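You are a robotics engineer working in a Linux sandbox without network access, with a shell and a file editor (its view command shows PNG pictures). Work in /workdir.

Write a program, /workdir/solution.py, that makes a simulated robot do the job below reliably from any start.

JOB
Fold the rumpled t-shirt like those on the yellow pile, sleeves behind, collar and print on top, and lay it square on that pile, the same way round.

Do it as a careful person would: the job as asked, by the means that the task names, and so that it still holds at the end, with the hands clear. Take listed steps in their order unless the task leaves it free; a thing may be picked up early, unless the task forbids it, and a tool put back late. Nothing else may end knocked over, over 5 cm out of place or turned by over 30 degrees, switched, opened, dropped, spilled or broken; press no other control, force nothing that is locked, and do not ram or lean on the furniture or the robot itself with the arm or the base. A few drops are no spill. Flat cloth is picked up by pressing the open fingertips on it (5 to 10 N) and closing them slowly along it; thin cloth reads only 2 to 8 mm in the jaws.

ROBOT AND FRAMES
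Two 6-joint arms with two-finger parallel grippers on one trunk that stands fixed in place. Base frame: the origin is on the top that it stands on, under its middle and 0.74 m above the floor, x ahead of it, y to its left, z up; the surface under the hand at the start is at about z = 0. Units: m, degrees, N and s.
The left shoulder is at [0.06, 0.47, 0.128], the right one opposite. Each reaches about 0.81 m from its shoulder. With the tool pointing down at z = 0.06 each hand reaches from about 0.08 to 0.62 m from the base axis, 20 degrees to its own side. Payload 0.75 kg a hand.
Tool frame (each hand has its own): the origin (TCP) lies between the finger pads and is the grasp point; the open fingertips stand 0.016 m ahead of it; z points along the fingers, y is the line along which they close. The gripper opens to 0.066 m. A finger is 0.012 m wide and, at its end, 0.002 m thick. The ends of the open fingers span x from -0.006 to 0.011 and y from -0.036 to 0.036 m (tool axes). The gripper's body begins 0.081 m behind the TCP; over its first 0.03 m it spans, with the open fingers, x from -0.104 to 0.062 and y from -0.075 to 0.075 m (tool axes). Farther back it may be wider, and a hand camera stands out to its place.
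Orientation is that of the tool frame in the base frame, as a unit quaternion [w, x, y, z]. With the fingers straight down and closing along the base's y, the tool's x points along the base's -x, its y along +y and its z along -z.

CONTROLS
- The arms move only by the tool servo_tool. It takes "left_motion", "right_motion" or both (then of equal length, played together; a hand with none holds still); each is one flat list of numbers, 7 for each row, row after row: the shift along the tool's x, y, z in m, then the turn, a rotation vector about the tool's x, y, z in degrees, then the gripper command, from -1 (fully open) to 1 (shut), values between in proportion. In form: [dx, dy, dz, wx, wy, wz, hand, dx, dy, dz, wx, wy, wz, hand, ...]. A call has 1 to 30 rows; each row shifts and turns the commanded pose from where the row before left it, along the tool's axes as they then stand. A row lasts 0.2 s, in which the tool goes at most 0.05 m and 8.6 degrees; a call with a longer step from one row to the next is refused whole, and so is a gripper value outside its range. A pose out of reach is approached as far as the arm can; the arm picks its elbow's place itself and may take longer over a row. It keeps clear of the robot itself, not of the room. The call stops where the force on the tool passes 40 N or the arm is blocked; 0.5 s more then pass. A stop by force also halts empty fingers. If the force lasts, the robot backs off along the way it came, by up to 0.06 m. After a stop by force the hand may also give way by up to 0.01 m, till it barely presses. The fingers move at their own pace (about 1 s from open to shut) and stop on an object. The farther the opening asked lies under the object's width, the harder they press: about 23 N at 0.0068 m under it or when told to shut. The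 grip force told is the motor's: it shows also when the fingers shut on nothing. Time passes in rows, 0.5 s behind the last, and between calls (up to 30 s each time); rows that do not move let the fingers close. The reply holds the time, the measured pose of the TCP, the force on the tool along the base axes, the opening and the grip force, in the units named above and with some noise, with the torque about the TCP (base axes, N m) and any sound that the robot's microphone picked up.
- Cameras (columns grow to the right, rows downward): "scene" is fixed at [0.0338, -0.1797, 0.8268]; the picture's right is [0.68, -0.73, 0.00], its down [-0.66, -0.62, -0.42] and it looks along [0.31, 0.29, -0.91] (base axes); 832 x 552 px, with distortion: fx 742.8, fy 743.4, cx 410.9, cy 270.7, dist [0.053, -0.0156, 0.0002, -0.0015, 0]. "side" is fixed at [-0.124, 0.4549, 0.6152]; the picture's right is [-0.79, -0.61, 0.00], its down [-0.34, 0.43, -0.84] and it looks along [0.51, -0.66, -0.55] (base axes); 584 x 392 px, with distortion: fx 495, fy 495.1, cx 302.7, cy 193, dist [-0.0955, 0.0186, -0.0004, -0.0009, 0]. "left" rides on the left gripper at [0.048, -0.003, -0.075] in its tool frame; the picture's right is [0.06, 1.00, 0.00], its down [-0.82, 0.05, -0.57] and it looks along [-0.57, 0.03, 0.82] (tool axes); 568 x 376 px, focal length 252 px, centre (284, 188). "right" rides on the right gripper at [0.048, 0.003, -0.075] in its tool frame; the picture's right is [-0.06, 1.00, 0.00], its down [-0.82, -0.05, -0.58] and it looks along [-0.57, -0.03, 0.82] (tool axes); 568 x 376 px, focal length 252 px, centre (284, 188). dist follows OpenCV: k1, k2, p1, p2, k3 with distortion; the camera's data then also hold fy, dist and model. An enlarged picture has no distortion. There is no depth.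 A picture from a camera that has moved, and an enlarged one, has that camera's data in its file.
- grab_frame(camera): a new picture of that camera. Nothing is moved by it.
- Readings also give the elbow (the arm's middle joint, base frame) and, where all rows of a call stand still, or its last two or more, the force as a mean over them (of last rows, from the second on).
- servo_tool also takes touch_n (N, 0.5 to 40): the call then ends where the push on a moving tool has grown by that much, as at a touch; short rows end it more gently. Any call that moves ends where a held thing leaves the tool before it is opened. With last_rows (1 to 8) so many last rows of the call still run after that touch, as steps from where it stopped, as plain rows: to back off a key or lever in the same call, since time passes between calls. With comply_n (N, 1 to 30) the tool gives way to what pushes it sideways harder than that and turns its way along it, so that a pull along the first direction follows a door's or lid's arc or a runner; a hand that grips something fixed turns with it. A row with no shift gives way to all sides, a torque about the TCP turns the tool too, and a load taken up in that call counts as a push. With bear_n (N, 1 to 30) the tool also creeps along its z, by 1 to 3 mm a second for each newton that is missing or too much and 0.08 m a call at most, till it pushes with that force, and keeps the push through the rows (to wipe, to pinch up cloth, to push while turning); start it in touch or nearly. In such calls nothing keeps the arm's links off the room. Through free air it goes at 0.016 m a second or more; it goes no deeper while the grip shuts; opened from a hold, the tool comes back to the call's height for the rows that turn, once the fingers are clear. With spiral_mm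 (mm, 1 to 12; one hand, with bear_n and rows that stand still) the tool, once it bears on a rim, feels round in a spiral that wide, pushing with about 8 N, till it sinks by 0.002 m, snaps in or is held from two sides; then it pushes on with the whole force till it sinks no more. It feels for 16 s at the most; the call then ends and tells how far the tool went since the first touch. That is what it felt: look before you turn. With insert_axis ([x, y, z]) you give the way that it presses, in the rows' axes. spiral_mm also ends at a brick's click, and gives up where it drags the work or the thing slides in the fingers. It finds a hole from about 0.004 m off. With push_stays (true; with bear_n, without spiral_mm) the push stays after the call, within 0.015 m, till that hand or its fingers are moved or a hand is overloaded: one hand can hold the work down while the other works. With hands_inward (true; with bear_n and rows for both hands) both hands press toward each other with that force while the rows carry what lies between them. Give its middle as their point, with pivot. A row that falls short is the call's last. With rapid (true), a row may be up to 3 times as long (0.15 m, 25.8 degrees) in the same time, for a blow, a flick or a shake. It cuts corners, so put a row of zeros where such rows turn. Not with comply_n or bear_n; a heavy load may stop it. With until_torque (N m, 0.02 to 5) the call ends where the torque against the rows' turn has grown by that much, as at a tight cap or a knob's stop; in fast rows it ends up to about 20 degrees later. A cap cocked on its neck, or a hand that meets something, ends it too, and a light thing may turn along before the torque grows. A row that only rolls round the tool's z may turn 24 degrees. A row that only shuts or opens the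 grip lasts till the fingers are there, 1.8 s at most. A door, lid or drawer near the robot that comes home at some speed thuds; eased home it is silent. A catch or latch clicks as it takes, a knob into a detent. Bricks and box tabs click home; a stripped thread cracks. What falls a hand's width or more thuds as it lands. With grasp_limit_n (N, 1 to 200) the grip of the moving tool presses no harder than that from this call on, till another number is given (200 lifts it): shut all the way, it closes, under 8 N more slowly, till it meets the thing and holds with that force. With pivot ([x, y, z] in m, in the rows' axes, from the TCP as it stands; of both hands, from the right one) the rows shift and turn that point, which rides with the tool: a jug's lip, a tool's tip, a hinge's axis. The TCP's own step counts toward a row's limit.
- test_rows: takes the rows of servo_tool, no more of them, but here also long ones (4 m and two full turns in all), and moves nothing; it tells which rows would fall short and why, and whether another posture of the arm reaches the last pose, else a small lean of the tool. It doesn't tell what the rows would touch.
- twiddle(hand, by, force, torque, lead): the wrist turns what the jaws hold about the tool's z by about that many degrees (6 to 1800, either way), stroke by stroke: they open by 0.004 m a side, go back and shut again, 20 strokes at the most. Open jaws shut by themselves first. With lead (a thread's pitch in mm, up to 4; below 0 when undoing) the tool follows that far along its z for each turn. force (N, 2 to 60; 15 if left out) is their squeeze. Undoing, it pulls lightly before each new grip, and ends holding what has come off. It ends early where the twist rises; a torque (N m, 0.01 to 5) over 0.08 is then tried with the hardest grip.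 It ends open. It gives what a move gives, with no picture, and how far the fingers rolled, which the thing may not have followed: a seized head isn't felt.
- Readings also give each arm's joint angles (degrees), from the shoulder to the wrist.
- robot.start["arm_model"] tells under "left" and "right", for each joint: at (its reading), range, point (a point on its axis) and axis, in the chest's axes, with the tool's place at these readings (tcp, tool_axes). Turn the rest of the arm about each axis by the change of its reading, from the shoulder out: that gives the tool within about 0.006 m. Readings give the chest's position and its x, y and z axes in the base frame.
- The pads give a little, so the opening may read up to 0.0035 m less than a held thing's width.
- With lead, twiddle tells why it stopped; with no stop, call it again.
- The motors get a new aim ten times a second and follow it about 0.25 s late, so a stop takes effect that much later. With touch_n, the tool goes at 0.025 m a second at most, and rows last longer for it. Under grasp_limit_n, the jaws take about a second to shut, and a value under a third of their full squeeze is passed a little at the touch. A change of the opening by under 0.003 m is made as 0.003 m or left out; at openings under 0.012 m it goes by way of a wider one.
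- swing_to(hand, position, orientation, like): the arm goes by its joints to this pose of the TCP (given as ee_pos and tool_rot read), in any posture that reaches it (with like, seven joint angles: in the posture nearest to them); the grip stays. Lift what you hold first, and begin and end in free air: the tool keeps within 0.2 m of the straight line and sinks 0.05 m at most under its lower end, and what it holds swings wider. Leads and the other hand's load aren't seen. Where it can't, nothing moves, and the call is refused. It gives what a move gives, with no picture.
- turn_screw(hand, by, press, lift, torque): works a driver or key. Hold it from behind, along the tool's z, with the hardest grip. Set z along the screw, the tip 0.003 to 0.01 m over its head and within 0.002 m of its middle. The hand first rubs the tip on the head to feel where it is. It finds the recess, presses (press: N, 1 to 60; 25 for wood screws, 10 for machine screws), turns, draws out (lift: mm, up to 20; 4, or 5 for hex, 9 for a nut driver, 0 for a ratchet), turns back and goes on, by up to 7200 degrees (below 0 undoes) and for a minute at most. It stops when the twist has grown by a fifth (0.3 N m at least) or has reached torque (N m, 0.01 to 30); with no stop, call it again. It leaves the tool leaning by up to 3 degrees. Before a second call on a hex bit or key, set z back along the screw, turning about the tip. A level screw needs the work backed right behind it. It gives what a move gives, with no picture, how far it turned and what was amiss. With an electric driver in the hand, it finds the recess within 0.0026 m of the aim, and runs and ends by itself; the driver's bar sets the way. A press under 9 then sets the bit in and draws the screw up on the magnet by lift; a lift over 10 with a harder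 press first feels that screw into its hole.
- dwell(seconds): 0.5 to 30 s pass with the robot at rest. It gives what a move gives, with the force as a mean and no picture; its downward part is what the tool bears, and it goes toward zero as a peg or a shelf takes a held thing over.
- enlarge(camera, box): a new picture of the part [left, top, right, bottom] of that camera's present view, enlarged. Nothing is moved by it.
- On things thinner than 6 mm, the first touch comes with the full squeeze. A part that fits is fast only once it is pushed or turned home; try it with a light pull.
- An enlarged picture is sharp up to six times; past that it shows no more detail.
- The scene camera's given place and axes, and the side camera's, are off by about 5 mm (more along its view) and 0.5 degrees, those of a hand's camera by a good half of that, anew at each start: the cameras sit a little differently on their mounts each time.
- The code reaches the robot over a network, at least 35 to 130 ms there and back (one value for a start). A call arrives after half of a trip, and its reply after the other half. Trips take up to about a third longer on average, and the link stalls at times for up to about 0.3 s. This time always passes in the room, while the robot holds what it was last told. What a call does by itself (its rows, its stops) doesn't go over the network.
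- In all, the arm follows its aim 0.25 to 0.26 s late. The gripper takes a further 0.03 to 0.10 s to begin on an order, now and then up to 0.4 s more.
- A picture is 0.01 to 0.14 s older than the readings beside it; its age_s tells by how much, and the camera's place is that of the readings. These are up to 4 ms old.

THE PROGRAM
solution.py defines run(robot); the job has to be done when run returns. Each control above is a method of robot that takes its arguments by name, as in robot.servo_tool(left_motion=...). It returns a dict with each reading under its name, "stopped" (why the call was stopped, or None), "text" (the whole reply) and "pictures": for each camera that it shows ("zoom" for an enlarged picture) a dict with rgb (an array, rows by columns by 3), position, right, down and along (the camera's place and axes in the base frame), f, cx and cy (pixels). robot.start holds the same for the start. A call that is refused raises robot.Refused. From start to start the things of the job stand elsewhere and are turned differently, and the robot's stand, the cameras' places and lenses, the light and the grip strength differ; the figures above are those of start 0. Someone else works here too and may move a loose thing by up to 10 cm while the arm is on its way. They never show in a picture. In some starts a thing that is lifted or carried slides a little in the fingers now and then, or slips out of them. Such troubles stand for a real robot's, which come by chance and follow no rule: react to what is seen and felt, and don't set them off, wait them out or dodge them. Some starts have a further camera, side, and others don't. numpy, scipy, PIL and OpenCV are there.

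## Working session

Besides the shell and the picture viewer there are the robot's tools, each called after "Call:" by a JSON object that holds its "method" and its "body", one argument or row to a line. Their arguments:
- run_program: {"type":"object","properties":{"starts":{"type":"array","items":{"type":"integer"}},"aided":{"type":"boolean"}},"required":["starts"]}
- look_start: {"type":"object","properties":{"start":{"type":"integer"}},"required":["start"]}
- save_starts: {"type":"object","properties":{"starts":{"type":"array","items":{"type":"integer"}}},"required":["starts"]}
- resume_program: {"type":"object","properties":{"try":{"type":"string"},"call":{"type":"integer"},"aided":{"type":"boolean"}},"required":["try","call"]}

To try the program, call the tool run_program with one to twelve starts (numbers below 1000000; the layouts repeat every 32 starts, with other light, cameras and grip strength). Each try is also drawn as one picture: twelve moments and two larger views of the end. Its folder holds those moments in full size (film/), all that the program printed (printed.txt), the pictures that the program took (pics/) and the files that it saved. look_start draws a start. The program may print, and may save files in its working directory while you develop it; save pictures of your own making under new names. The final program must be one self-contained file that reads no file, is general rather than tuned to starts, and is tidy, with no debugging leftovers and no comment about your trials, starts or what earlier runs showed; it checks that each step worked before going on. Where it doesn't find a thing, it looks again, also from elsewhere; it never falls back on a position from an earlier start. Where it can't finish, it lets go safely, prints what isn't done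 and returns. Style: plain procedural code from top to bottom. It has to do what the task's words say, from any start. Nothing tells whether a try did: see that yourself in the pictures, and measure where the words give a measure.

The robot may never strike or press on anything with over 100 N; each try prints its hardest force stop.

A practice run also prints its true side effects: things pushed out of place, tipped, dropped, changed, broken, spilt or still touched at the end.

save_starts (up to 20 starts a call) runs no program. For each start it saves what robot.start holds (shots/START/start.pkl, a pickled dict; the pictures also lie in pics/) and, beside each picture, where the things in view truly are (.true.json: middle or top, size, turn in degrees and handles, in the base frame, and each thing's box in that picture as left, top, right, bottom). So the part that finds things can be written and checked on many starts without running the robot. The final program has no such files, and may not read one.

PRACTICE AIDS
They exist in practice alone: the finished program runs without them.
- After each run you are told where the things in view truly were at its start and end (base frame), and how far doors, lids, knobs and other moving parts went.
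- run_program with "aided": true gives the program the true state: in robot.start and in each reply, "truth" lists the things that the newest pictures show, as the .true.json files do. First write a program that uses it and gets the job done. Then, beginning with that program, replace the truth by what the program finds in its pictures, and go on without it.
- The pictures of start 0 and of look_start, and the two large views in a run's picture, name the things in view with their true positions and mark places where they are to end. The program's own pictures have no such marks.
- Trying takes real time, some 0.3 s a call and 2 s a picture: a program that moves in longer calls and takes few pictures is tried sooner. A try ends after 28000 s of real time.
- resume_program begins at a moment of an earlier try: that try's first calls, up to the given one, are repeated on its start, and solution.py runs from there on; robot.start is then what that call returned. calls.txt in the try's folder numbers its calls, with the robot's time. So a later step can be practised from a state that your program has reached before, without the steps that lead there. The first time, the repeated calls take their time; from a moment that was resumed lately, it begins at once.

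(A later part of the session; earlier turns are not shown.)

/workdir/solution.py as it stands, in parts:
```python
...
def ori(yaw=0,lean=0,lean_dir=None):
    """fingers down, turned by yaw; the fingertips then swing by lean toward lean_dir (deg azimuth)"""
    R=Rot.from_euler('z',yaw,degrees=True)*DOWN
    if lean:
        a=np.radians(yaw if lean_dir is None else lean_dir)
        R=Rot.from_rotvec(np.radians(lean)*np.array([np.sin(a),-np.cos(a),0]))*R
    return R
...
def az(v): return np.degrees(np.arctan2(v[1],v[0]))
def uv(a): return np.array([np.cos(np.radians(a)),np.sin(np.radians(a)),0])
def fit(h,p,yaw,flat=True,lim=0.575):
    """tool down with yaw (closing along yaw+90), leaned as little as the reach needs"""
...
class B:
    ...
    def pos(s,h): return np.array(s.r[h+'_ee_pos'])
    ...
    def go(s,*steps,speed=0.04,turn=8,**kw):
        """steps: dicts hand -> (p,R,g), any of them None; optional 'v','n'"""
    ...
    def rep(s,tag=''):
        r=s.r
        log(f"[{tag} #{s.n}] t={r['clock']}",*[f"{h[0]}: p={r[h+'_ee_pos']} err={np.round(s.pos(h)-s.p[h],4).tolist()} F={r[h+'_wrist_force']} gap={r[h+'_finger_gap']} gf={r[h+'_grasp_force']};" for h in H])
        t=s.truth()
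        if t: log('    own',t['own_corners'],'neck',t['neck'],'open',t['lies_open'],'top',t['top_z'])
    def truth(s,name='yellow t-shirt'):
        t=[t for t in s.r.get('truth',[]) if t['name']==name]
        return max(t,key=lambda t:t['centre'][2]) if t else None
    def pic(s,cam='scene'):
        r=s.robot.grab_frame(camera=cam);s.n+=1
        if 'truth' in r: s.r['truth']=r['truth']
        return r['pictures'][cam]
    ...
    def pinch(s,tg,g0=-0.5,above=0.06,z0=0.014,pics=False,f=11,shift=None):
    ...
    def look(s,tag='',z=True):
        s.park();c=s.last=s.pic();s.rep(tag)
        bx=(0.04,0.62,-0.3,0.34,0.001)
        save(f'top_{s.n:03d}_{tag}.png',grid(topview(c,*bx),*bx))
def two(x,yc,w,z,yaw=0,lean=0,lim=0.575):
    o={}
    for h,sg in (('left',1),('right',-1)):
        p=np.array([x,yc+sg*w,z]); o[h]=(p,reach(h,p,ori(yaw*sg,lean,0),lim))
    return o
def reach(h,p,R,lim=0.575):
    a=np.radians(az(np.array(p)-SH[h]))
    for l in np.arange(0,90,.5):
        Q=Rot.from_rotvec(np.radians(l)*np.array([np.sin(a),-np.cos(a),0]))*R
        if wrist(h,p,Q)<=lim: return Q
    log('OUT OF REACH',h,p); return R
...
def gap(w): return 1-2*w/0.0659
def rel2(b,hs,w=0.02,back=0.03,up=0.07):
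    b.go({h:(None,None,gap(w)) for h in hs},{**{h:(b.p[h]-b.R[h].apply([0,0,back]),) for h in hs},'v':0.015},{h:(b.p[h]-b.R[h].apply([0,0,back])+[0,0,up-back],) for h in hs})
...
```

View /workdir/v/a.png

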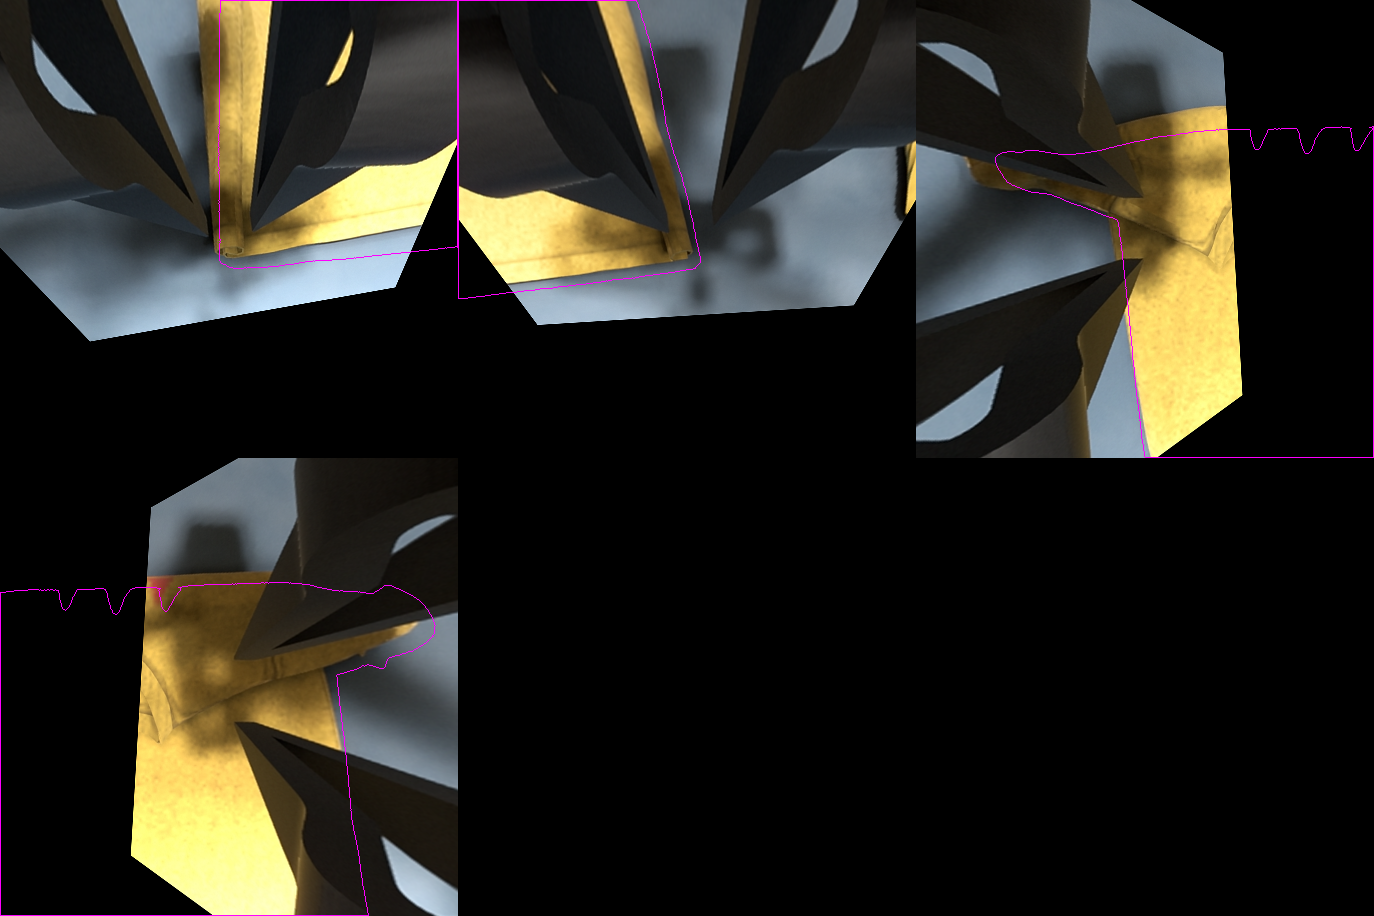

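```bash
cd /workdir; ls; cat util.py; cat dev.py; cat common.py; cat mk.sh show.sh tops.sh; nproc; free -g
```

```text
__pycache__
common.py
dev.py
exp.py
last.sh
mk.sh
montage.py
pics
runs
shots
show.sh
solution.py
start0
t1.py
tops.sh
util.py
v
import numpy as np, cv2, pickle, json, glob
from montage import montage
def project(cam,P):
    P=np.asarray(P,float); d=P-np.array(cam['position'])
    x=d@np.array(cam['right']);y=d@np.array(cam['down']);z=d@np.array(cam['along'])
    x=x/z;y=y/z
    if cam.get('dist') is not None:
        k1,k2,p1,p2,k3=cam['dist'];r2=x*x+y*y;k=1+k1*r2+k2*r2*r2+k3*r2**3
        x,y=x*k+2*p1*x*y+p2*(r2+2*x*x),y*k+p1*(r2+2*y*y)+2*p2*x*y
    return np.stack([cam['cx']+cam['f']*x,cam['cy']+cam.get('fy',cam['f'])*y],-1)
def topview(cam,x0,x1,y0,y1,res,z=0):
    xs=np.arange(x1,x0,-res);ys=np.arange(y1,y0,-res)
    X,Y=np.meshgrid(xs,ys,indexing='ij')
    uv=project(cam,np.stack([X,Y,np.full_like(X,z)],-1)).astype(np.float32)
    return cv2.remap(cam['rgb'],uv[...,0],uv[...,1],cv2.INTER_CUBIC)
def grid(im,x0,x1,y0,y1,res,step=0.1):
    im=im.copy()
    for x in np.arange(np.ceil(x0/step)*step,x1,step):
        r=int((x1-x)/res);cv2.line(im,(0,r),(8,r),(255,255,255),1);cv2.putText(im,f'{x:.2f}',(10,r+4),0,0.35,(255,255,255),1)
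        for y in np.arange(np.ceil(y0/step)*step,y1,step):
            c=int((y1-y)/res);cv2.drawMarker(im,(c,r),(255,255,255),cv2.MARKER_CROSS,5,1)
    for y in np.arange(np.ceil(y0/step)*step,y1,step):
        c=int((y1-y)/res);cv2.putText(im,f'{y:.2f}',(c-14,12),0,0.35,(255,255,255),1)
    return im
def save(f,rgb): cv2.imwrite(f,rgb[...,::-1])
def loadpic(png):
    c=json.load(open(png[:-4]+'.json')); c['rgb']=cv2.imread(png)[...,::-1].copy(); return c
import numpy as np, time, pickle, cv2
from scipy.spatial.transform import Rotation as Rot, Slerp
from util import *
H=('left','right')
def R_of(q): return Rot.from_quat([q[1],q[2],q[3],q[0]])
DOWN=Rot.from_matrix(np.diag([-1.,1,-1]))
def ori(yaw=0,lean=0,lean_dir=None):
    """fingers down, turned by yaw; the fingertips then swing by lean toward lean_dir (deg azimuth)"""
    R=Rot.from_euler('z',yaw,degrees=True)*DOWN
    if lean:
        a=np.radians(yaw if lean_dir is None else lean_dir)
        R=Rot.from_rotvec(np.radians(lean)*np.array([np.sin(a),-np.cos(a),0]))*R
    return R
SH={'left':np.array([.06,.47,.128]),'right':np.array([.06,-.47,.128])}
def wrist(h,p,R): return np.linalg.norm(np.array(p)-0.2*R.apply([0,0,1])-SH[h])
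def az(v): return np.degrees(np.arctan2(v[1],v[0]))
def uv(a): return np.array([np.cos(np.radians(a)),np.sin(np.radians(a)),0])
def fit(h,p,yaw,flat=True,lim=0.575):
    """tool down with yaw (closing along yaw+90), leaned as little as the reach needs"""
    rad=az(np.array(p)-SH[h])
    d=(yaw if np.cos(np.radians(rad-yaw))>0 else yaw+180) if flat else rad
    for l in range(0,46 if flat else 90):
        R=ori(yaw,l,d)
        if wrist(h,p,R)<=lim: return R
    if flat: log('cannot keep flat',h,p,yaw); return fit(h,p,yaw,False)
    log('OUT OF REACH',h,p); return ori(yaw,70,d)
def log(*a):
    with open('log.txt','a') as f: print(*a,file=f)
class B:
    def __init__(s,robot,grip=None):
        s.robot=robot;s.r=robot.start
        if 'left_ee_pos' not in s.r: s.r=robot.dwell(seconds=0.5)
        s.p={};s.R={};s.g={}
        for h in H:
            s.sync(h); s.g[h]=1 if s.r[h+'_grasp_force']>3 else 1-2*min(1,s.r[h+'_finger_gap']/0.0659)
        s.n=0
    def sync(s,h): s.p[h]=np.array(s.r[h+'_ee_pos']);s.R[h]=R_of(s.r[h+'_tool_rot'])
    def pos(s,h): return np.array(s.r[h+'_ee_pos'])
    def play(s,paths,**kw):
        n=max(len(v) for v in paths.values())
        for k in range(0,n,30):
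            m={}
            for h,path in paths.items():
                rows=[]
                for i in range(k,min(n,k+30)):
                    p,R,g=path[min(i,len(path)-1)]
                    rows+=list(s.R[h].inv().apply(p-s.p[h]))+list(np.degrees((s.R[h].inv()*R).as_rotvec()))+[g]
                    s.p[h],s.R[h],s.g[h]=np.array(p,float),R,g
                m[h+'_motion']=[float(v) for v in rows]
            s.r=s.robot.servo_tool(**m,**kw);s.n+=1
            first=s.r['text'].split('\n')[0]
            if not first.startswith('clock'): log('NOTE',s.r['text'].split('clock')[0][:300])
            if s.r['stopped']:
                print('STOPPED',s.r['stopped']);log('STOPPED',s.r['stopped'])
                for h in paths: s.sync(h)
                raise RuntimeError('stopped')
            if max(np.linalg.norm(s.pos(h)-s.p[h]) for h in paths)>0.04:
                log('SHORT',s.r['text'][:400]); s.rep('short')
                raise RuntimeError('short')
        return s.r
    def go(s,*steps,speed=0.04,turn=8,**kw):
        """steps: dicts hand -> (p,R,g), any of them None; optional 'v','n'"""
        cur={h:(s.p[h],s.R[h],s.g[h]) for h in H}
        used=[h for h in H if any(h in st for st in steps)]
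        paths={h:[] for h in used}
        for st in steps:
            tg={}
            for h in used:
                t=list(st.get(h,()))+[None]*3
                tg[h]=tuple(cur[h][i] if t[i] is None else (np.array(t[i],float) if i==0 else t[i]) for i in range(3))
            v=st.get('v',speed)
            n=max([st.get('n',1)]+[int(np.ceil(max(np.linalg.norm(tg[h][0]-cur[h][0])/v,np.degrees((cur[h][1].inv()*tg[h][1]).magnitude())/turn)-1e-6)) for h in used])
            for h in used:
                p0,R0,g0=cur[h];p1,R1,g1=tg[h];dr=(R0.inv()*R1).as_rotvec()
                for i in range(1,n+1):
                    paths[h].append((p0+(p1-p0)*i/n,R0*Rot.from_rotvec(dr*i/n),g0+(g1-g0)*i/n if st.get('ramp') else g1))
                cur[h]=tg[h]
        out={h:[] for h in used};last={h:(s.p[h],s.R[h]) for h in used}
        for i in range(len(paths[used[0]])):
            nx={h:(paths[h][i][0],reach(h,*paths[h][i][:2])) for h in used}
            m=max(1,*[int(np.ceil(np.degrees((last[h][1].inv()*nx[h][1]).magnitude())/8.4)) for h in used])
            for h in used:
                dr=(last[h][1].inv()*nx[h][1]).as_rotvec()
                for j in range(1,m+1): out[h].append((last[h][0]+(nx[h][0]-last[h][0])*j/m,last[h][1]*Rot.from_rotvec(dr*j/m),paths[h][i][2]))
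            last=nx
        return s.play(out,**kw)
    def rep(s,tag=''):
        r=s.r
        log(f"[{tag} #{s.n}] t={r['clock']}",*[f"{h[0]}: p={r[h+'_ee_pos']} err={np.round(s.pos(h)-s.p[h],4).tolist()} F={r[h+'_wrist_force']} gap={r[h+'_finger_gap']} gf={r[h+'_grasp_force']};" for h in H])
        t=s.truth()
        if t: log('    own',t['own_corners'],'neck',t['neck'],'open',t['lies_open'],'top',t['top_z'])
    def truth(s,name='yellow t-shirt'):
        t=[t for t in s.r.get('truth',[]) if t['name']==name]
        return max(t,key=lambda t:t['centre'][2]) if t else None
    def pic(s,cam='scene'):
        r=s.robot.grab_frame(camera=cam);s.n+=1
        if 'truth' in r: s.r['truth']=r['truth']
        return r['pictures'][cam]
    def zoom(s,cam,P,rad):
        c=s.robot.start['pictures'][cam] if cam in s.robot.start.get('pictures',{}) else s.pic(cam)
        uv=project(c,np.array(P)+rad*np.array([[1,0,0],[-1,0,0],[0,1,0],[0,-1,0],[.7,.7,0],[.7,-.7,0],[-.7,.7,0],[-.7,-.7,0]]))
        lo=np.maximum(uv.min(0),0);hi=np.minimum(uv.max(0),c['rgb'].shape[1::-1])
        s.n+=1
        return s.robot.enlarge(camera=cam,box=[int(lo[0]),int(lo[1]),int(hi[0]),int(hi[1])])['pictures']['zoom']
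    def park(s):
        s.go({'left':([.33,.42,.26],DOWN,-1),'right':([.33,-.42,.26],DOWN,-1)},speed=0.048)
    def press(s,hs,f=11):
        for k in range(4):
            st={}
            for h in hs:
                miss=f-s.r[h+'_wrist_force'][2]
                if abs(miss)>2: st[h]=(s.p[h]-[0,0,np.clip(miss/1000+(0.003 if miss>0 else 0),-.008,.012)],)
            if not st: break
            s.go(st)
    def pinch(s,tg,g0=-0.5,above=0.06,z0=0.014,pics=False,f=11,shift=None):
        s.go({h:([*p[:2],above],R,g0) for h,(p,R) in tg.items()},speed=0.048)
        if pics:
            for h in tg: s.pic(h)
        s.go({h:([*(p[:2]-np.clip(s.pos(h)-s.p[h],-.01,.01)[:2]*.7),z0],) for h,(p,R) in tg.items()},speed=0.02); s.rep('low')
        s.press(tg,f); s.rep('pressed')
        if pics:
            for h in tg: s.pic(h)
        if shift: s.go({**{h:(s.p[h]+shift[h],None,1) for h in tg},'n':3},{**{h:() for h in tg},'n':3})
        else: s.go({h:(None,None,1) for h in tg})
        s.rep('shut'); log(s.r['text'][:200].replace('\n',' | '),'...',s.r['text'][-300:].replace('\n',' | '))
        if pics:
            for h in tg: s.pic(h)
    def release(s,hs=H,g=-0.3,up=0.08,back=None):
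        s.go({h:(None,None,g) for h in hs},{**{h:(s.p[h]+[0,0,up]+(back[h] if back else 0),) for h in hs},'v':0.03})
    def look(s,tag='',z=True):
        s.park();c=s.last=s.pic();s.rep(tag)
        bx=(0.04,0.62,-0.3,0.34,0.001)
        save(f'top_{s.n:03d}_{tag}.png',grid(topview(c,*bx),*bx))
def two(x,yc,w,z,yaw=0,lean=0,lim=0.575):
    o={}
    for h,sg in (('left',1),('right',-1)):
        p=np.array([x,yc+sg*w,z]); o[h]=(p,reach(h,p,ori(yaw*sg,lean,0),lim))
    return o
def reach(h,p,R,lim=0.575):
    a=np.radians(az(np.array(p)-SH[h]))
    for l in np.arange(0,90,.5):
        Q=Rot.from_rotvec(np.radians(l)*np.array([np.sin(a),-np.cos(a),0]))*R
        if wrist(h,p,Q)<=lim: return Q
    log('OUT OF REACH',h,p); return R
def cuffs(b,yc=.04,down=False):
    t=b.truth(); b.rep()
    o=np.array(t['own_corners'])
    d=o[2]-o[3]; a=az(d)-90
    Rz=Rot.from_euler('z',a,degrees=True)
    pl=o[2]+Rz.apply([0,0.0,0]);pr=o[3]+Rz.apply([0.022,0.0,0])
    Rl=fit('left',[*pl[:2],.06],a);Rr=fit('right',[*pr[:2],.06],a+20)
    b.pinch({'left':(pl,Rl),'right':(pr,Rr)},above=0.08,z0=0.018)
    w=.215
    if down: b.go({h:([*b.p[h][:2],0.1],) for h in H},two(.25,yc,.15,.26),two(.2,yc,w,.32),two(.13,yc,w,.29),two(.15,yc,w,.24),two(.27,yc,w,.13),two(.38,yc,w,.06),two(.42,yc,w,.03),speed=0.04)
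    else: b.go({h:([*b.p[h][:2],0.1],) for h in H},two(.36,yc,.15,.26),two(.46,yc,w,.33),two(.45,yc,w,.24),two(.32,yc,w,.13),two(.2,yc,w,.06),two(.17,yc,w,.03),speed=0.04)
    b.rep('laid');b.release()
def arc(h,p0,p1,R0,R1,hgt,n=8,zend=0.03):
    out=[]
    for i in range(1,n+1):
        t=i/n; u=(1-np.cos(np.pi*t))/2
        p=np.array([*(p0[:2]+(p1[:2]-p0[:2])*u),0.02+(zend-0.02)*t+hgt*np.sin(np.pi*t)])
        out.append((p,reach(h,p,R0*Rot.from_rotvec((R0.inv()*R1).as_rotvec()*t))))
    return out
def arcs(b,spec,n=8,**kw):
    A={h:arc(h,b.p[h],np.array(p1),b.R[h],R1,hg,n,**kw) for h,(p1,R1,hg) in spec.items()}
    b.go(*[{h:A[h][i] for h in A} for i in range(n)])
def rel(b,hs,g=0.2,up=0.07):
    b.go({h:(None,None,g) for h in hs},{**{h:(b.p[h]-b.R[h].apply([0,0,.03]),) for h in hs},'v':0.02},{h:(b.p[h]-b.R[h].apply([0,0,.03])+[0,0,up-.03],) for h in hs})
def up(b,h,p,yaw,flat=True):
    p=np.array([*p[:2],0.]);return (p,fit(h,[*p[:2],.06],yaw,flat))
BX=(0.04,0.64,-0.30,0.38,0.002)
def px(p): return np.array([(BX[3]-p[1])/BX[4],(BX[1]-p[0])/BX[4]])
def xy(c,r): return np.array([BX[1]-r*BX[4],BX[3]-c*BX[4]])
def shirt_mask(b,z=0.003):
    from scipy import ndimage as ni
    im=topview(b.last,*BX,z).astype(float)
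    R,G,Bl=im[...,0],im[...,1],im[...,2]
    m=ni.binary_fill_holes(ni.binary_opening((G-Bl>0.22*G)&(R>G*.95)&(G>.66*R)&(G>50)))
    l,n=ni.label(m); c=px(b.truth()['centre'])
    d=ni.distance_transform_edt(l==0,return_indices=True)[1]
    k=l[d[0][int(c[1]),int(c[0])],d[1][int(c[1]),int(c[0])]]
    return l==k
def far_edge(m,y):
    c=int(px([0,y])[0]); return xy(c,np.nonzero(m[:,c])[0].min())[0]
def width(b): return np.linalg.norm(b.pos('left')-b.pos('right'))/2
class Fr:
    def __init__(s,o,a): s.o=np.array([*o[:2],0.]);s.a=a
    def __call__(s,u,v,z=0): return s.o+u*uv(s.a)+v*uv(s.a+90)+[0,0,z]
    def inv(s,p): d=np.array([*p[:2],0])-s.o; return d@uv(s.a),d@uv(s.a+90)
def gap(w): return 1-2*w/0.0659
def rel2(b,hs,w=0.02,back=0.03,up=0.07):
    b.go({h:(None,None,gap(w)) for h in hs},{**{h:(b.p[h]-b.R[h].apply([0,0,back]),) for h in hs},'v':0.015},{h:(b.p[h]-b.R[h].apply([0,0,back])+[0,0,up-back],) for h in hs})
def swing(b,spec,n=8,zend=0.028):
    """spec: hand -> (end xy, height, fn(t)->R)"""
    st=[]
    p0={h:b.p[h].copy() for h in spec}
    for i in range(1,n+1):
        t=i/n;u=(1-np.cos(np.pi*t))/2;d={}
        for h,(p1,hg,fR) in spec.items():
            p=np.array([*(p0[h][:2]+(p1[:2]-p0[h][:2])*u),0.02+(zend-0.02)*t+hg*np.sin(np.pi*t)])
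            d[h]=(p,reach(h,p,fR(t)))
        st.append(d)
    b.go(*st)
def check(b,steps):
    m={};hs=list(steps[0])
    for h in hs:
        p,R=b.p[h],b.R[h];rows=[]
        for st in steps:
            q,Q=st[h][:2];Q=reach(h,q,Q)
            rows+=list(R.inv().apply(q-p))+list(np.degrees((R.inv()*Q).as_rotvec()))+[.9];p,R=np.array(q),Q
        m[h+'_motion']=[float(v) for v in rows]
    r=b.robot.test_rows(**m);b.n+=1
    log('TEST',{k:v for k,v in r.items() if k not in('text','truth','pictures')},r['text'][:900]);return r
HS=(('left',1),('right',-1))
def corner(b,d,z=.012,off=(.009,.004)):
    m=shirt_mask(b,z);r,c=np.nonzero(m);P=xy(c,r).T
    s=P@uv(d)[:2];k=s>s.max()-.004
    return np.array([*(P[k].mean(0)+off),0])
#!/bin/bash
cd /workdir
( grep -v '^from montage' util.py; grep -v '^from util' dev.py; cat common.py ${1:-exp.py} ) > solution.py
python3 -m py_compile solution.py; date
#!/bin/bash
# show.sh cols width pattern : log + montage of the last run
cd /workdir; date; d=$(ls -d runs/* | tail -1); echo $d; cut -c1-${4:-260} $d/log.txt | grep -v -e '^\[low' -e '^clock'; tail -1 $d/calls.txt; rm -f v/a.png
python3 montage.py v/a.png ${1:-4} ${2:-440} $(ls $d/top_*.png 2>/dev/null) $(ls $d/pics/*.png | grep -v /000_ | grep -E "_(${3:-side})\.png")
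#!/bin/bash
cd /workdir/runs; n=${1:-$(ls | tail -1 | cut -c1-3)}
python3 ../montage.py ../v/a.png ${2:-4} ${3:-480} ${n}_*/${4:-top_*}.png
2
               total        used        free      shared  buff/cache   available
Mem:               3           0           3           0           0           3
Swap:              0           0           0
```

```bash
cd /workdir; ls runs; for r in 011 012 013 019; do echo == $r; ls runs/${r}_*; done; ls exps 2>/dev/null; cat exp.py
```

```text
003_start12
004_start12
005_start12
006_start12
007_start12
008_start12
008_start13
008_start19
008_start2
009_start12
009_start13
009_start19
009_start2
009_start4
009_start5
010_start12
010_start13
010_start19
010_start2
010_start4
010_start5
011_start4
012_start0
012_start10
012_start12
012_start13
012_start19
012_start21
012_start4
012_start5
012_start6
012_start9
013_start9
014_start9
015_start9
016_start9
017_start9
018_start9
019_start9
020_start9
== 011
calls.txt
film
film.png
log.txt
pics
printed.txt
solution.py
top_012_l.png
top_022_r.png
== 012
runs/012_start0:
calls.txt
film
film.png
log.txt
pics
printed.txt
solution.py
top_009_a.png
top_026_b.png

runs/012_start10:
calls.txt
film
film.png
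log.txt
pics
printed.txt
solution.py
top_018_b.png

runs/012_start12:
calls.txt
film
film.png
log.txt
pics
printed.txt
solution.py
top_021_b.png
top_040_c.png

runs/012_start13:
calls.txt
film
film.png
log.txt
pics
printed.txt
solution.py
top_018_b.png

runs/012_start19:
calls.txt
film
film.png
log.txt
pics
printed.txt
solution.py
top_021_b.png
top_039_c.png

runs/012_start21:
calls.txt
film
film.png
log.txt
pics
printed.txt
solution.py
top_017_b.png

runs/012_start4:
calls.txt
film
film.png
log.txt
pics
printed.txt
solution.py
top_021_b.png

runs/012_start5:
calls.txt
film
film.png
log.txt
pics
printed.txt
solution.py
top_019_b.png
top_038_c.png

runs/012_start6:
calls.txt
film
film.png
log.txt
pics
printed.txt
solution.py
top_011_a.png
top_024_b.png

runs/012_start9:
calls.txt
film
film.png
log.txt
pics
printed.txt
solution.py
top_010_a.png
top_024_b.png
== 013
calls.txt
film
film.png
log.txt
pics
printed.txt
solution.py
top_008_sl.png
top_023_hl.png
top_032_sr.png
top_047_hr.png
== 019
calls.txt
film
film.png
log.txt
pics
printed.txt
solution.py
top_014_half.png
top_035_flipped.png
def run(robot):
    b=B(robot); b.park()
    def t(h,p,R,tag):
        q,Q=b.p[h],b.R[h];rows=[]
        for pp in (np.array([p[0]+.1*(h=='right'),p[1]+.15*(h=='left'),.2]),np.array(p)):
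            rows+=list(Q.inv().apply(pp-q))+list(np.degrees((Q.inv()*R).as_rotvec()))+[.9];q,Q=pp,R
        r=robot.test_rows(**{h+'_motion':[float(v) for v in rows]})
        log(tag,np.round(p,3),round(wrist(h,p,R),3),r['text'][:230].replace('\n',' | '))
    for yaw in (90,-90):
        for x in (.155,.2):
            for l,d in ((0,0),(20,180),(35,180),(30,90),(30,135),(20,0)):
                t('right',[x,-.445,.085],ori(yaw,l,d),f'R yaw{yaw} lean{l}@{d}')
    b.go({'right':([.4,-.5,.25],)})
    for p in ([.21,-.28,.085],[.16,-.28,.085],[.33,-.275,.13],[.38,-.26,.14],[.43,-.23,.22]):
        for l in (55,65,80,90):
            t('left',p,ori(-90,l,az(np.array(p)-SH['left'])),f'L lean{l}')
```

```bash
cd /workdir; for r in 012_start9 013_start9 019_start9 020_start9; do echo "=== $r"; sed -n '/^def run/,$p' runs/$r/solution.py; done
```

```text
=== 012_start9
def run(robot):
    b=B(robot); c=b.truth()['centre']; k=IDX[tuple(c[:2])]
    yc=max(.03,b.truth('folded yellow t-shirt')['centre'][1]+.38)
    if k in (0,6,9):
        cuffs(b,yc,True);b.look('a')
        n=np.array(b.truth()['neck'])
        w=.085
        f={0:11,6:4,9:8}[k]
        tg={h:up(b,h,n+[.012+.008,sg*w,0],90*sg) for h,sg in(('left',1),('right',-1))}
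        b.pinch(tg,g0=0.1,z0=.022 if k==6 else .016,f=f,pics=True)
        w=width(b);x=b.p['left'][0]
        b.go(two(x+.01,n[1],w,.07,90),two(x+.08,n[1],w,.1,90),two(x+.14,n[1],w,.05,90),two(x+.15,n[1],w,.025,90),speed=.025);b.rep('laid')
        rel(b,H);b.look('b');return
    cuffs(b,yc)
    o=np.array(b.truth()['own_corners'])
    yaw,ix,iy,g0,ln=(-45,0.003,0.003,-0.2,30) if k in(12,13,10,21) else (90,-0.002,0.008,-0.2,30)
    pl=o[1]+[-ix,-iy,0];pr=o[0]+[-ix,iy,0]
    b.pinch({'left':(pl,reach('left',[*pl[:2],.06],ori(yaw))),'right':(pr,reach('right',[*pr[:2],.06],ori(-yaw)))},g0=g0)
    w=width(b)
    if k in (10,21):
        b.go({h:([*b.p[h][:2],0.07],) for h in H},two(.3,yc,w,.3,yaw),two(.16,yc,w,.45,yaw),two(.10,yc,w,.43,yaw),speed=0.04)
        b.go(two(.17,yc,w,.34,yaw),two(.33,yc,w,.16,yaw),two(.45,yc,w,.05,yaw),two(.51,yc,w,.025,yaw),speed=0.04)
        rel(b,H);b.look('b');return
    b.go({h:([*b.p[h][:2],0.07],) for h in H},two(.42,yc,w,.28,yaw),two(.48,yc,w,.44,yaw),two(.56,yc,w,.43,yaw),two(.50,yc,w,.35,yaw),two(.31,yc,w,.16,yaw,ln/2),two(.19,yc,w,.05,yaw,ln),two(.14,yc,w,.025,yaw,ln),speed=0.04)
    b.rep('laid');rel(b,H);b.look('b')
    if k in (12,19,5):
        m=shirt_mask(b);o=np.array(b.truth()['own_corners']);y=o[:2,1].mean()
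        w={12:.09,19:.105,5:.12}[k]
        tg={h:up(b,h,[far_edge(m,y+sg*w)-.002,y+sg*w],90*sg) for h,sg in(('left',1),('right',-1))}
        b.pinch(tg,g0=-0.1,pics=True);w=width(b)
        b.go({h:([*b.p[h][:2],0.07],) for h in H},two(.3,yc,w,.3,90),two(.16,yc,w,.42,90),two(.10,yc,w,.40,90),speed=0.04);b.pic('side')
        b.go(two(.16,yc,w,.32,90),two(.31,yc,w,.16,90),two(.43,yc,w,.05,90),two(.49,yc,w,.025,90),speed=0.04)
        rel(b,H);b.look('c')
=== 013_start9
def run(robot):
    b=B(robot); b.rep()
    S=Fr((.184,.004),7); W=.09; c=.025
    cuff={1:(.285,.205),-1:(.2425,.19)}
    for sg,h,o in((1,'left','right'),(-1,'right','left')):
        t=b.truth(); hem=np.array(t['own_corners'][(sg+1)//2]); hu,hv=S.inv(hem)
        cu,cv=cuff[sg]
        # sleeve
        p=S(cu,sg*cv)
        b.pinch({h:(p,reach(h,p+[0,0,.05],ori(S.a)))},g0=gap(.024),above=.05,f=9,z0=.016)
        swing(b,{h:(S(cu,sg*(2*W-cv+c)),.07,lambda t:ori(S.a))})
        b.rep('folded');rel2(b,[h]);b.look('s'+h[0]);b.pic('side')
        hem=np.array(b.truth()['own_corners'][(sg+1)//2]); u,v=S.inv(hem)
        p=S(u+.012,v-sg*.003)
        b.pinch({h:(p,reach(h,p+[0,0,.05],ori(S.a)))},g0=gap(.024),above=.05,f=9,z0=.016,pics=True)
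        swing(b,{h:(S(.012,sg*(2*W-.145+c)),.03,lambda t:ori(S.a,30*t,S.a+90*sg))},n=6)
        b.rep('folded');b.pic(h);b.pic('side');rel2(b,[h]);b.look('h'+h[0])
=== 019_start9
def run(robot):
    b=B(robot); b.rep()
    S=Fr((.184,.004),7)
    G={'left':(-.003,.083),'right':(-.003,-.083)}
    tg={h:(S(*G[h]),fit(h,S(*G[h],.04),S.a+85*sg)) for h,sg in HS}
    b.pinch(tg,g0=gap(.032),above=.05,f=10,z0=.016,pics=True)
    swing(b,{h:(S(.325,G[h][1]),.12,(lambda t,sg=sg:ori(S.a+85*sg,20*t,S.a+180))) for h,sg in HS},n=14,zend=.04)
    b.rep('half');rel2(b,H);b.look('half');b.pic('side')
    C={h:corner(b,S.a+135*sg) for h,sg in HS};log(C)
    a=az(C['left']-C['right'])-90;F=Fr((C['left']+C['right'])/2,a);w=np.linalg.norm(C['left']-C['right'])/2-.012
    tg={h:(F(.004,sg*w),ori(a+85*sg,35,a-90*sg)) for h,sg in HS}
    b.pinch(tg,g0=gap(.04),above=.05,f=10,z0=.018,pics=True)
    w=width(b)
    def at(u,z): return {h:(F(u,sg*w,z),ori(a+85*sg,40,a-90*sg)) for h,sg in HS}
    b.go(at(.01,.08),at(.04,.16),speed=.02);b.pic('side');b.go(at(.05,.24),at(-.05,.25),speed=.02);b.rep('hang');b.pic('side');b.pic()
    b.go(at(-.1,.25),at(-.09,.21),at(-.02,.17),at(.07,.10),at(.13,.04),speed=.02);b.rep('laid');b.pic('side')
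    rel2(b,H,w=.03);b.look('flipped');b.pic('side')
=== 020_start9
def run(robot):
    b=B(robot); b.park()
    def t(h,p,R,tag):
        q,Q=b.p[h],b.R[h];rows=[]
        for pp in (np.array([p[0]+.1*(h=='right'),p[1]+.15*(h=='left'),.2]),np.array(p)):
            rows+=list(Q.inv().apply(pp-q))+list(np.degrees((Q.inv()*R).as_rotvec()))+[.9];q,Q=pp,R
        r=robot.test_rows(**{h+'_motion':[float(v) for v in rows]})
        log(tag,np.round(p,3),round(wrist(h,p,R),3),r['text'][:230].replace('\n',' | '))
    for yaw in (90,-90):
        for x in (.155,.2):
            for l,d in ((0,0),(20,180),(35,180),(30,90),(30,135),(20,0)):
                t('right',[x,-.445,.085],ori(yaw,l,d),f'R yaw{yaw} lean{l}@{d}')
    b.go({'right':([.4,-.5,.25],)})
    for p in ([.21,-.28,.085],[.16,-.28,.085],[.33,-.275,.13],[.38,-.26,.14],[.43,-.23,.22]):
        for l in (55,65,80,90):
            t('left',p,ori(-90,l,az(np.array(p)-SH['left'])),f'L lean{l}')
```

View /workdir/start0/pics/000_scene.png

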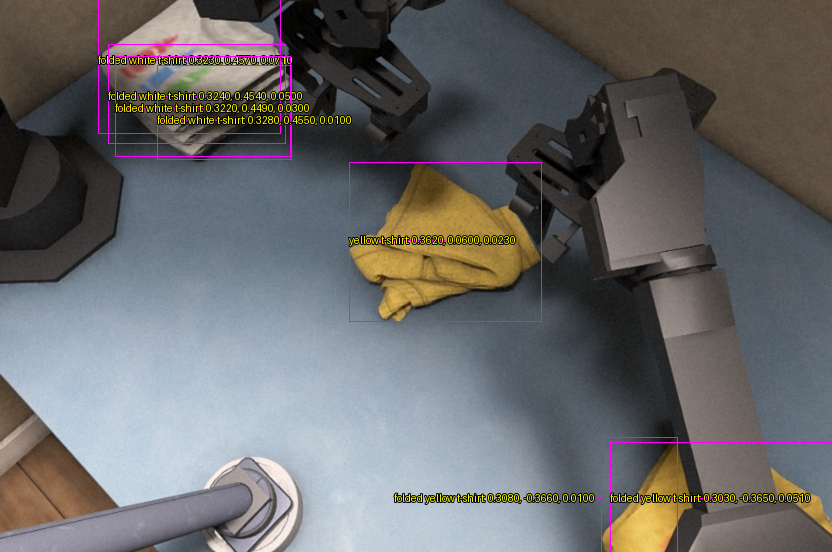

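View /workdir/runs/019_start9/film.png

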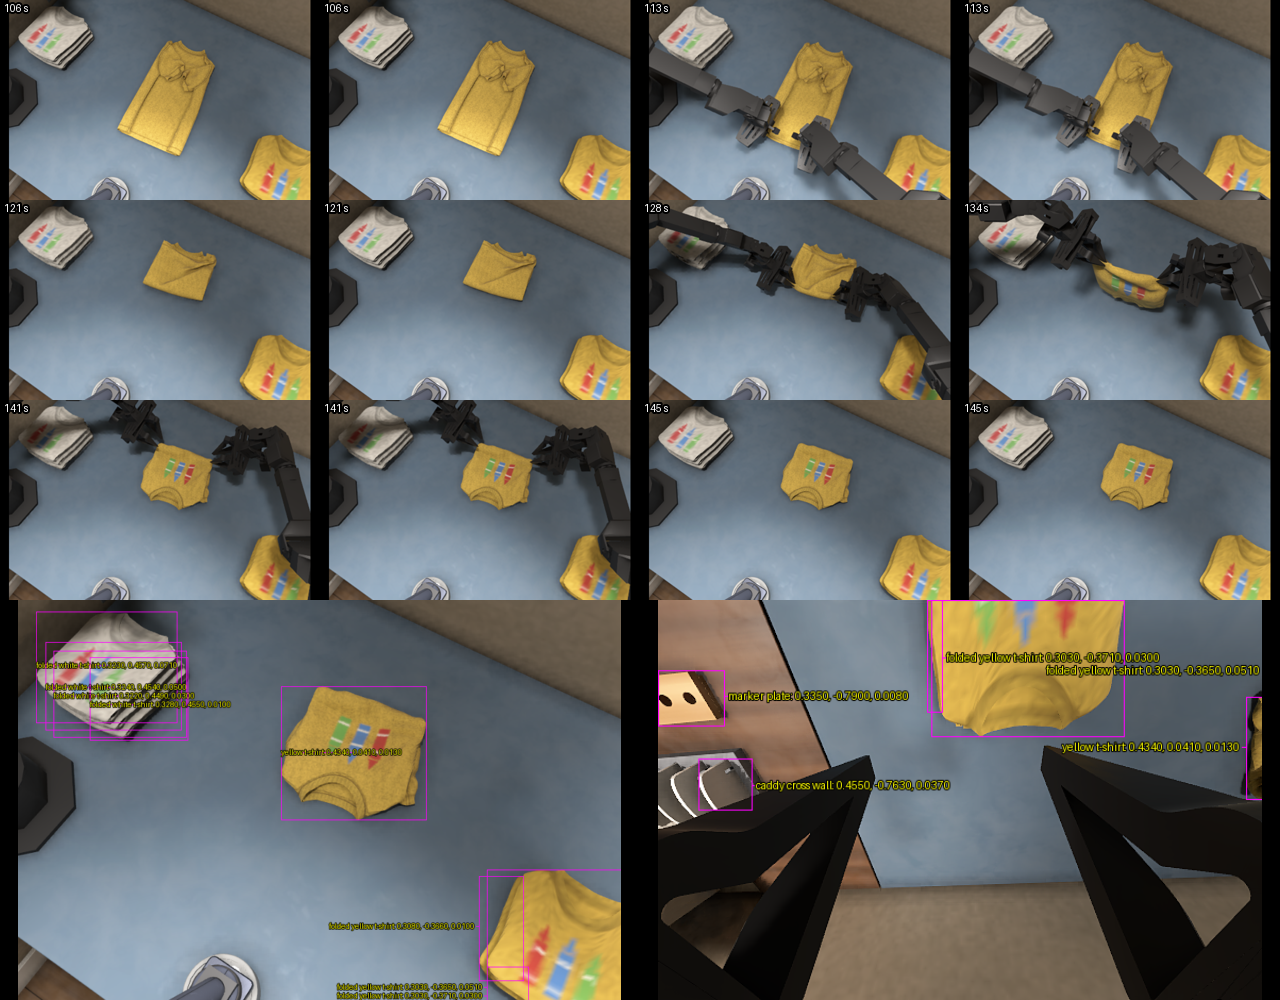

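```bash
cd /workdir; grep '^IDX' runs/012_start9/solution.py > idx.py; cut -c1-200 idx.py
cat > exp.py <<'EOF'
def line(c,a,w,z,yaws,swap=False):
    """hands at c -/+ w*uv(a): B at -, A at +"""
    o={}
    for h,sg in (('left',-1),('right',1)):
        if swap: sg=-sg
        p=np.array([*c,z])+sg*w*uv(a); o[h]=(p,reach(h,p,ori(yaws[h=='right'])))
    return o
def run(robot):
    b=B(robot); c=b.truth()['centre']; k=IDX[tuple(c[:2])]
    var={0:'a',6:'a',19:'a',2:'b',9:'b',12:'b',4:'c',5:'c',13:'c'}[k]
    py=b.truth('folded yellow t-shirt')['centre'][1]
    o=np.array(b.truth()['own_corners'])
    d=o[2]-o[3]; a=az(d)-90
    pl=o[2];pr=o[3]+.022*uv(a)
    b.pinch({'left':(pl,fit('left',[*pl[:2],.06],a)),'right':(pr,fit('right',[*pr[:2],.06],a+20))},above=0.08,z0=0.018)
    st=[{h:([*b.p[h][:2],0.1],) for h in H},line((.33,.05),-70,.15,.26,(15,25)),line((.34,.04),-60,.215,.31,(20,30))]
    if var=='a':
        st+=[line((.34,.10),-30,.2,.31,(35,45)),line((.33,.16),-12,.19,.27,(45,50)),line((.335,.11),-4,.195,.15,(45,50)),line((.34,.03),4,.2,.05,(45,45)),line((.34,.01),5,.2,.03,(45,45))]
    elif var=='b':
        st+=[line((.34,-.04),-30,.205,.31,(35,35)),line((.35,-.14),-5,.2,.28,(40,35)),line((.345,-.08),0,.2,.15,(45,40)),line((.34,.0),4,.2,.05,(45,45)),line((.34,.02),5,.2,.03,(45,45))]
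    else:
        st+=[line((.34,.04),-30,.205,.31,(35,45)),line((.34,.04),5,.2,.29,(45,45)),line((.34,.01),5,.2,.03,(45,45))]
    b.go(*st);b.rep('laid')
    far,near=b.pos('right'),b.pos('left')
    rel2(b,H,w=.03);b.look('s1');b.pic('side')
    e=(far-near);e[2]=0;e/=np.linalg.norm(e)
    pl=far-.005*e;pr=near+.005*e
    b.go({'left':([.5,.2,.16],ori(-30)),'right':([.22,-.2,.16],ori(-20))})
    b.pinch({'left':(pl,fit('left',[*pl[:2],.06],-45)),'right':(pr,fit('right',[*pr[:2],.06],-45))},above=0.07,z0=0.018,g0=gap(.04),pics=True)
    yc=max(.03,py+.38);w=.215
    b.go({h:([*b.p[h][:2],0.1],) for h in H},line((.35,.03),25,.2,.26,(-35,-35),1),line((.40,yc),60,w,.32,(-15,-15),1),two(.50,yc,w,.32),two(.57,yc,w,.29),two(.55,yc,w,.24),two(.43,yc,w,.13),two(.32,yc,w,.06),two(.28,yc,w,.03))
    b.rep('laid2');rel2(b,H,w=.03);b.look('s2')
EOF
cat idx.py exp.py > e2.py; ./mk.sh e2.py
```

```text
IDX={(0.236,0.052):12,(0.321,0.117):13,(0.227,0.099):19,(0.276,0.049):5,(0.261,0.073):4,(0.337,0.16):2,(0.362,0.06):0,(0.313,0.099):6,(0.292,0.055):9,(0.257,0.069):10,(0.274,0.03):21,(0.293,0.101):11,
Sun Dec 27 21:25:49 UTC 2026
```

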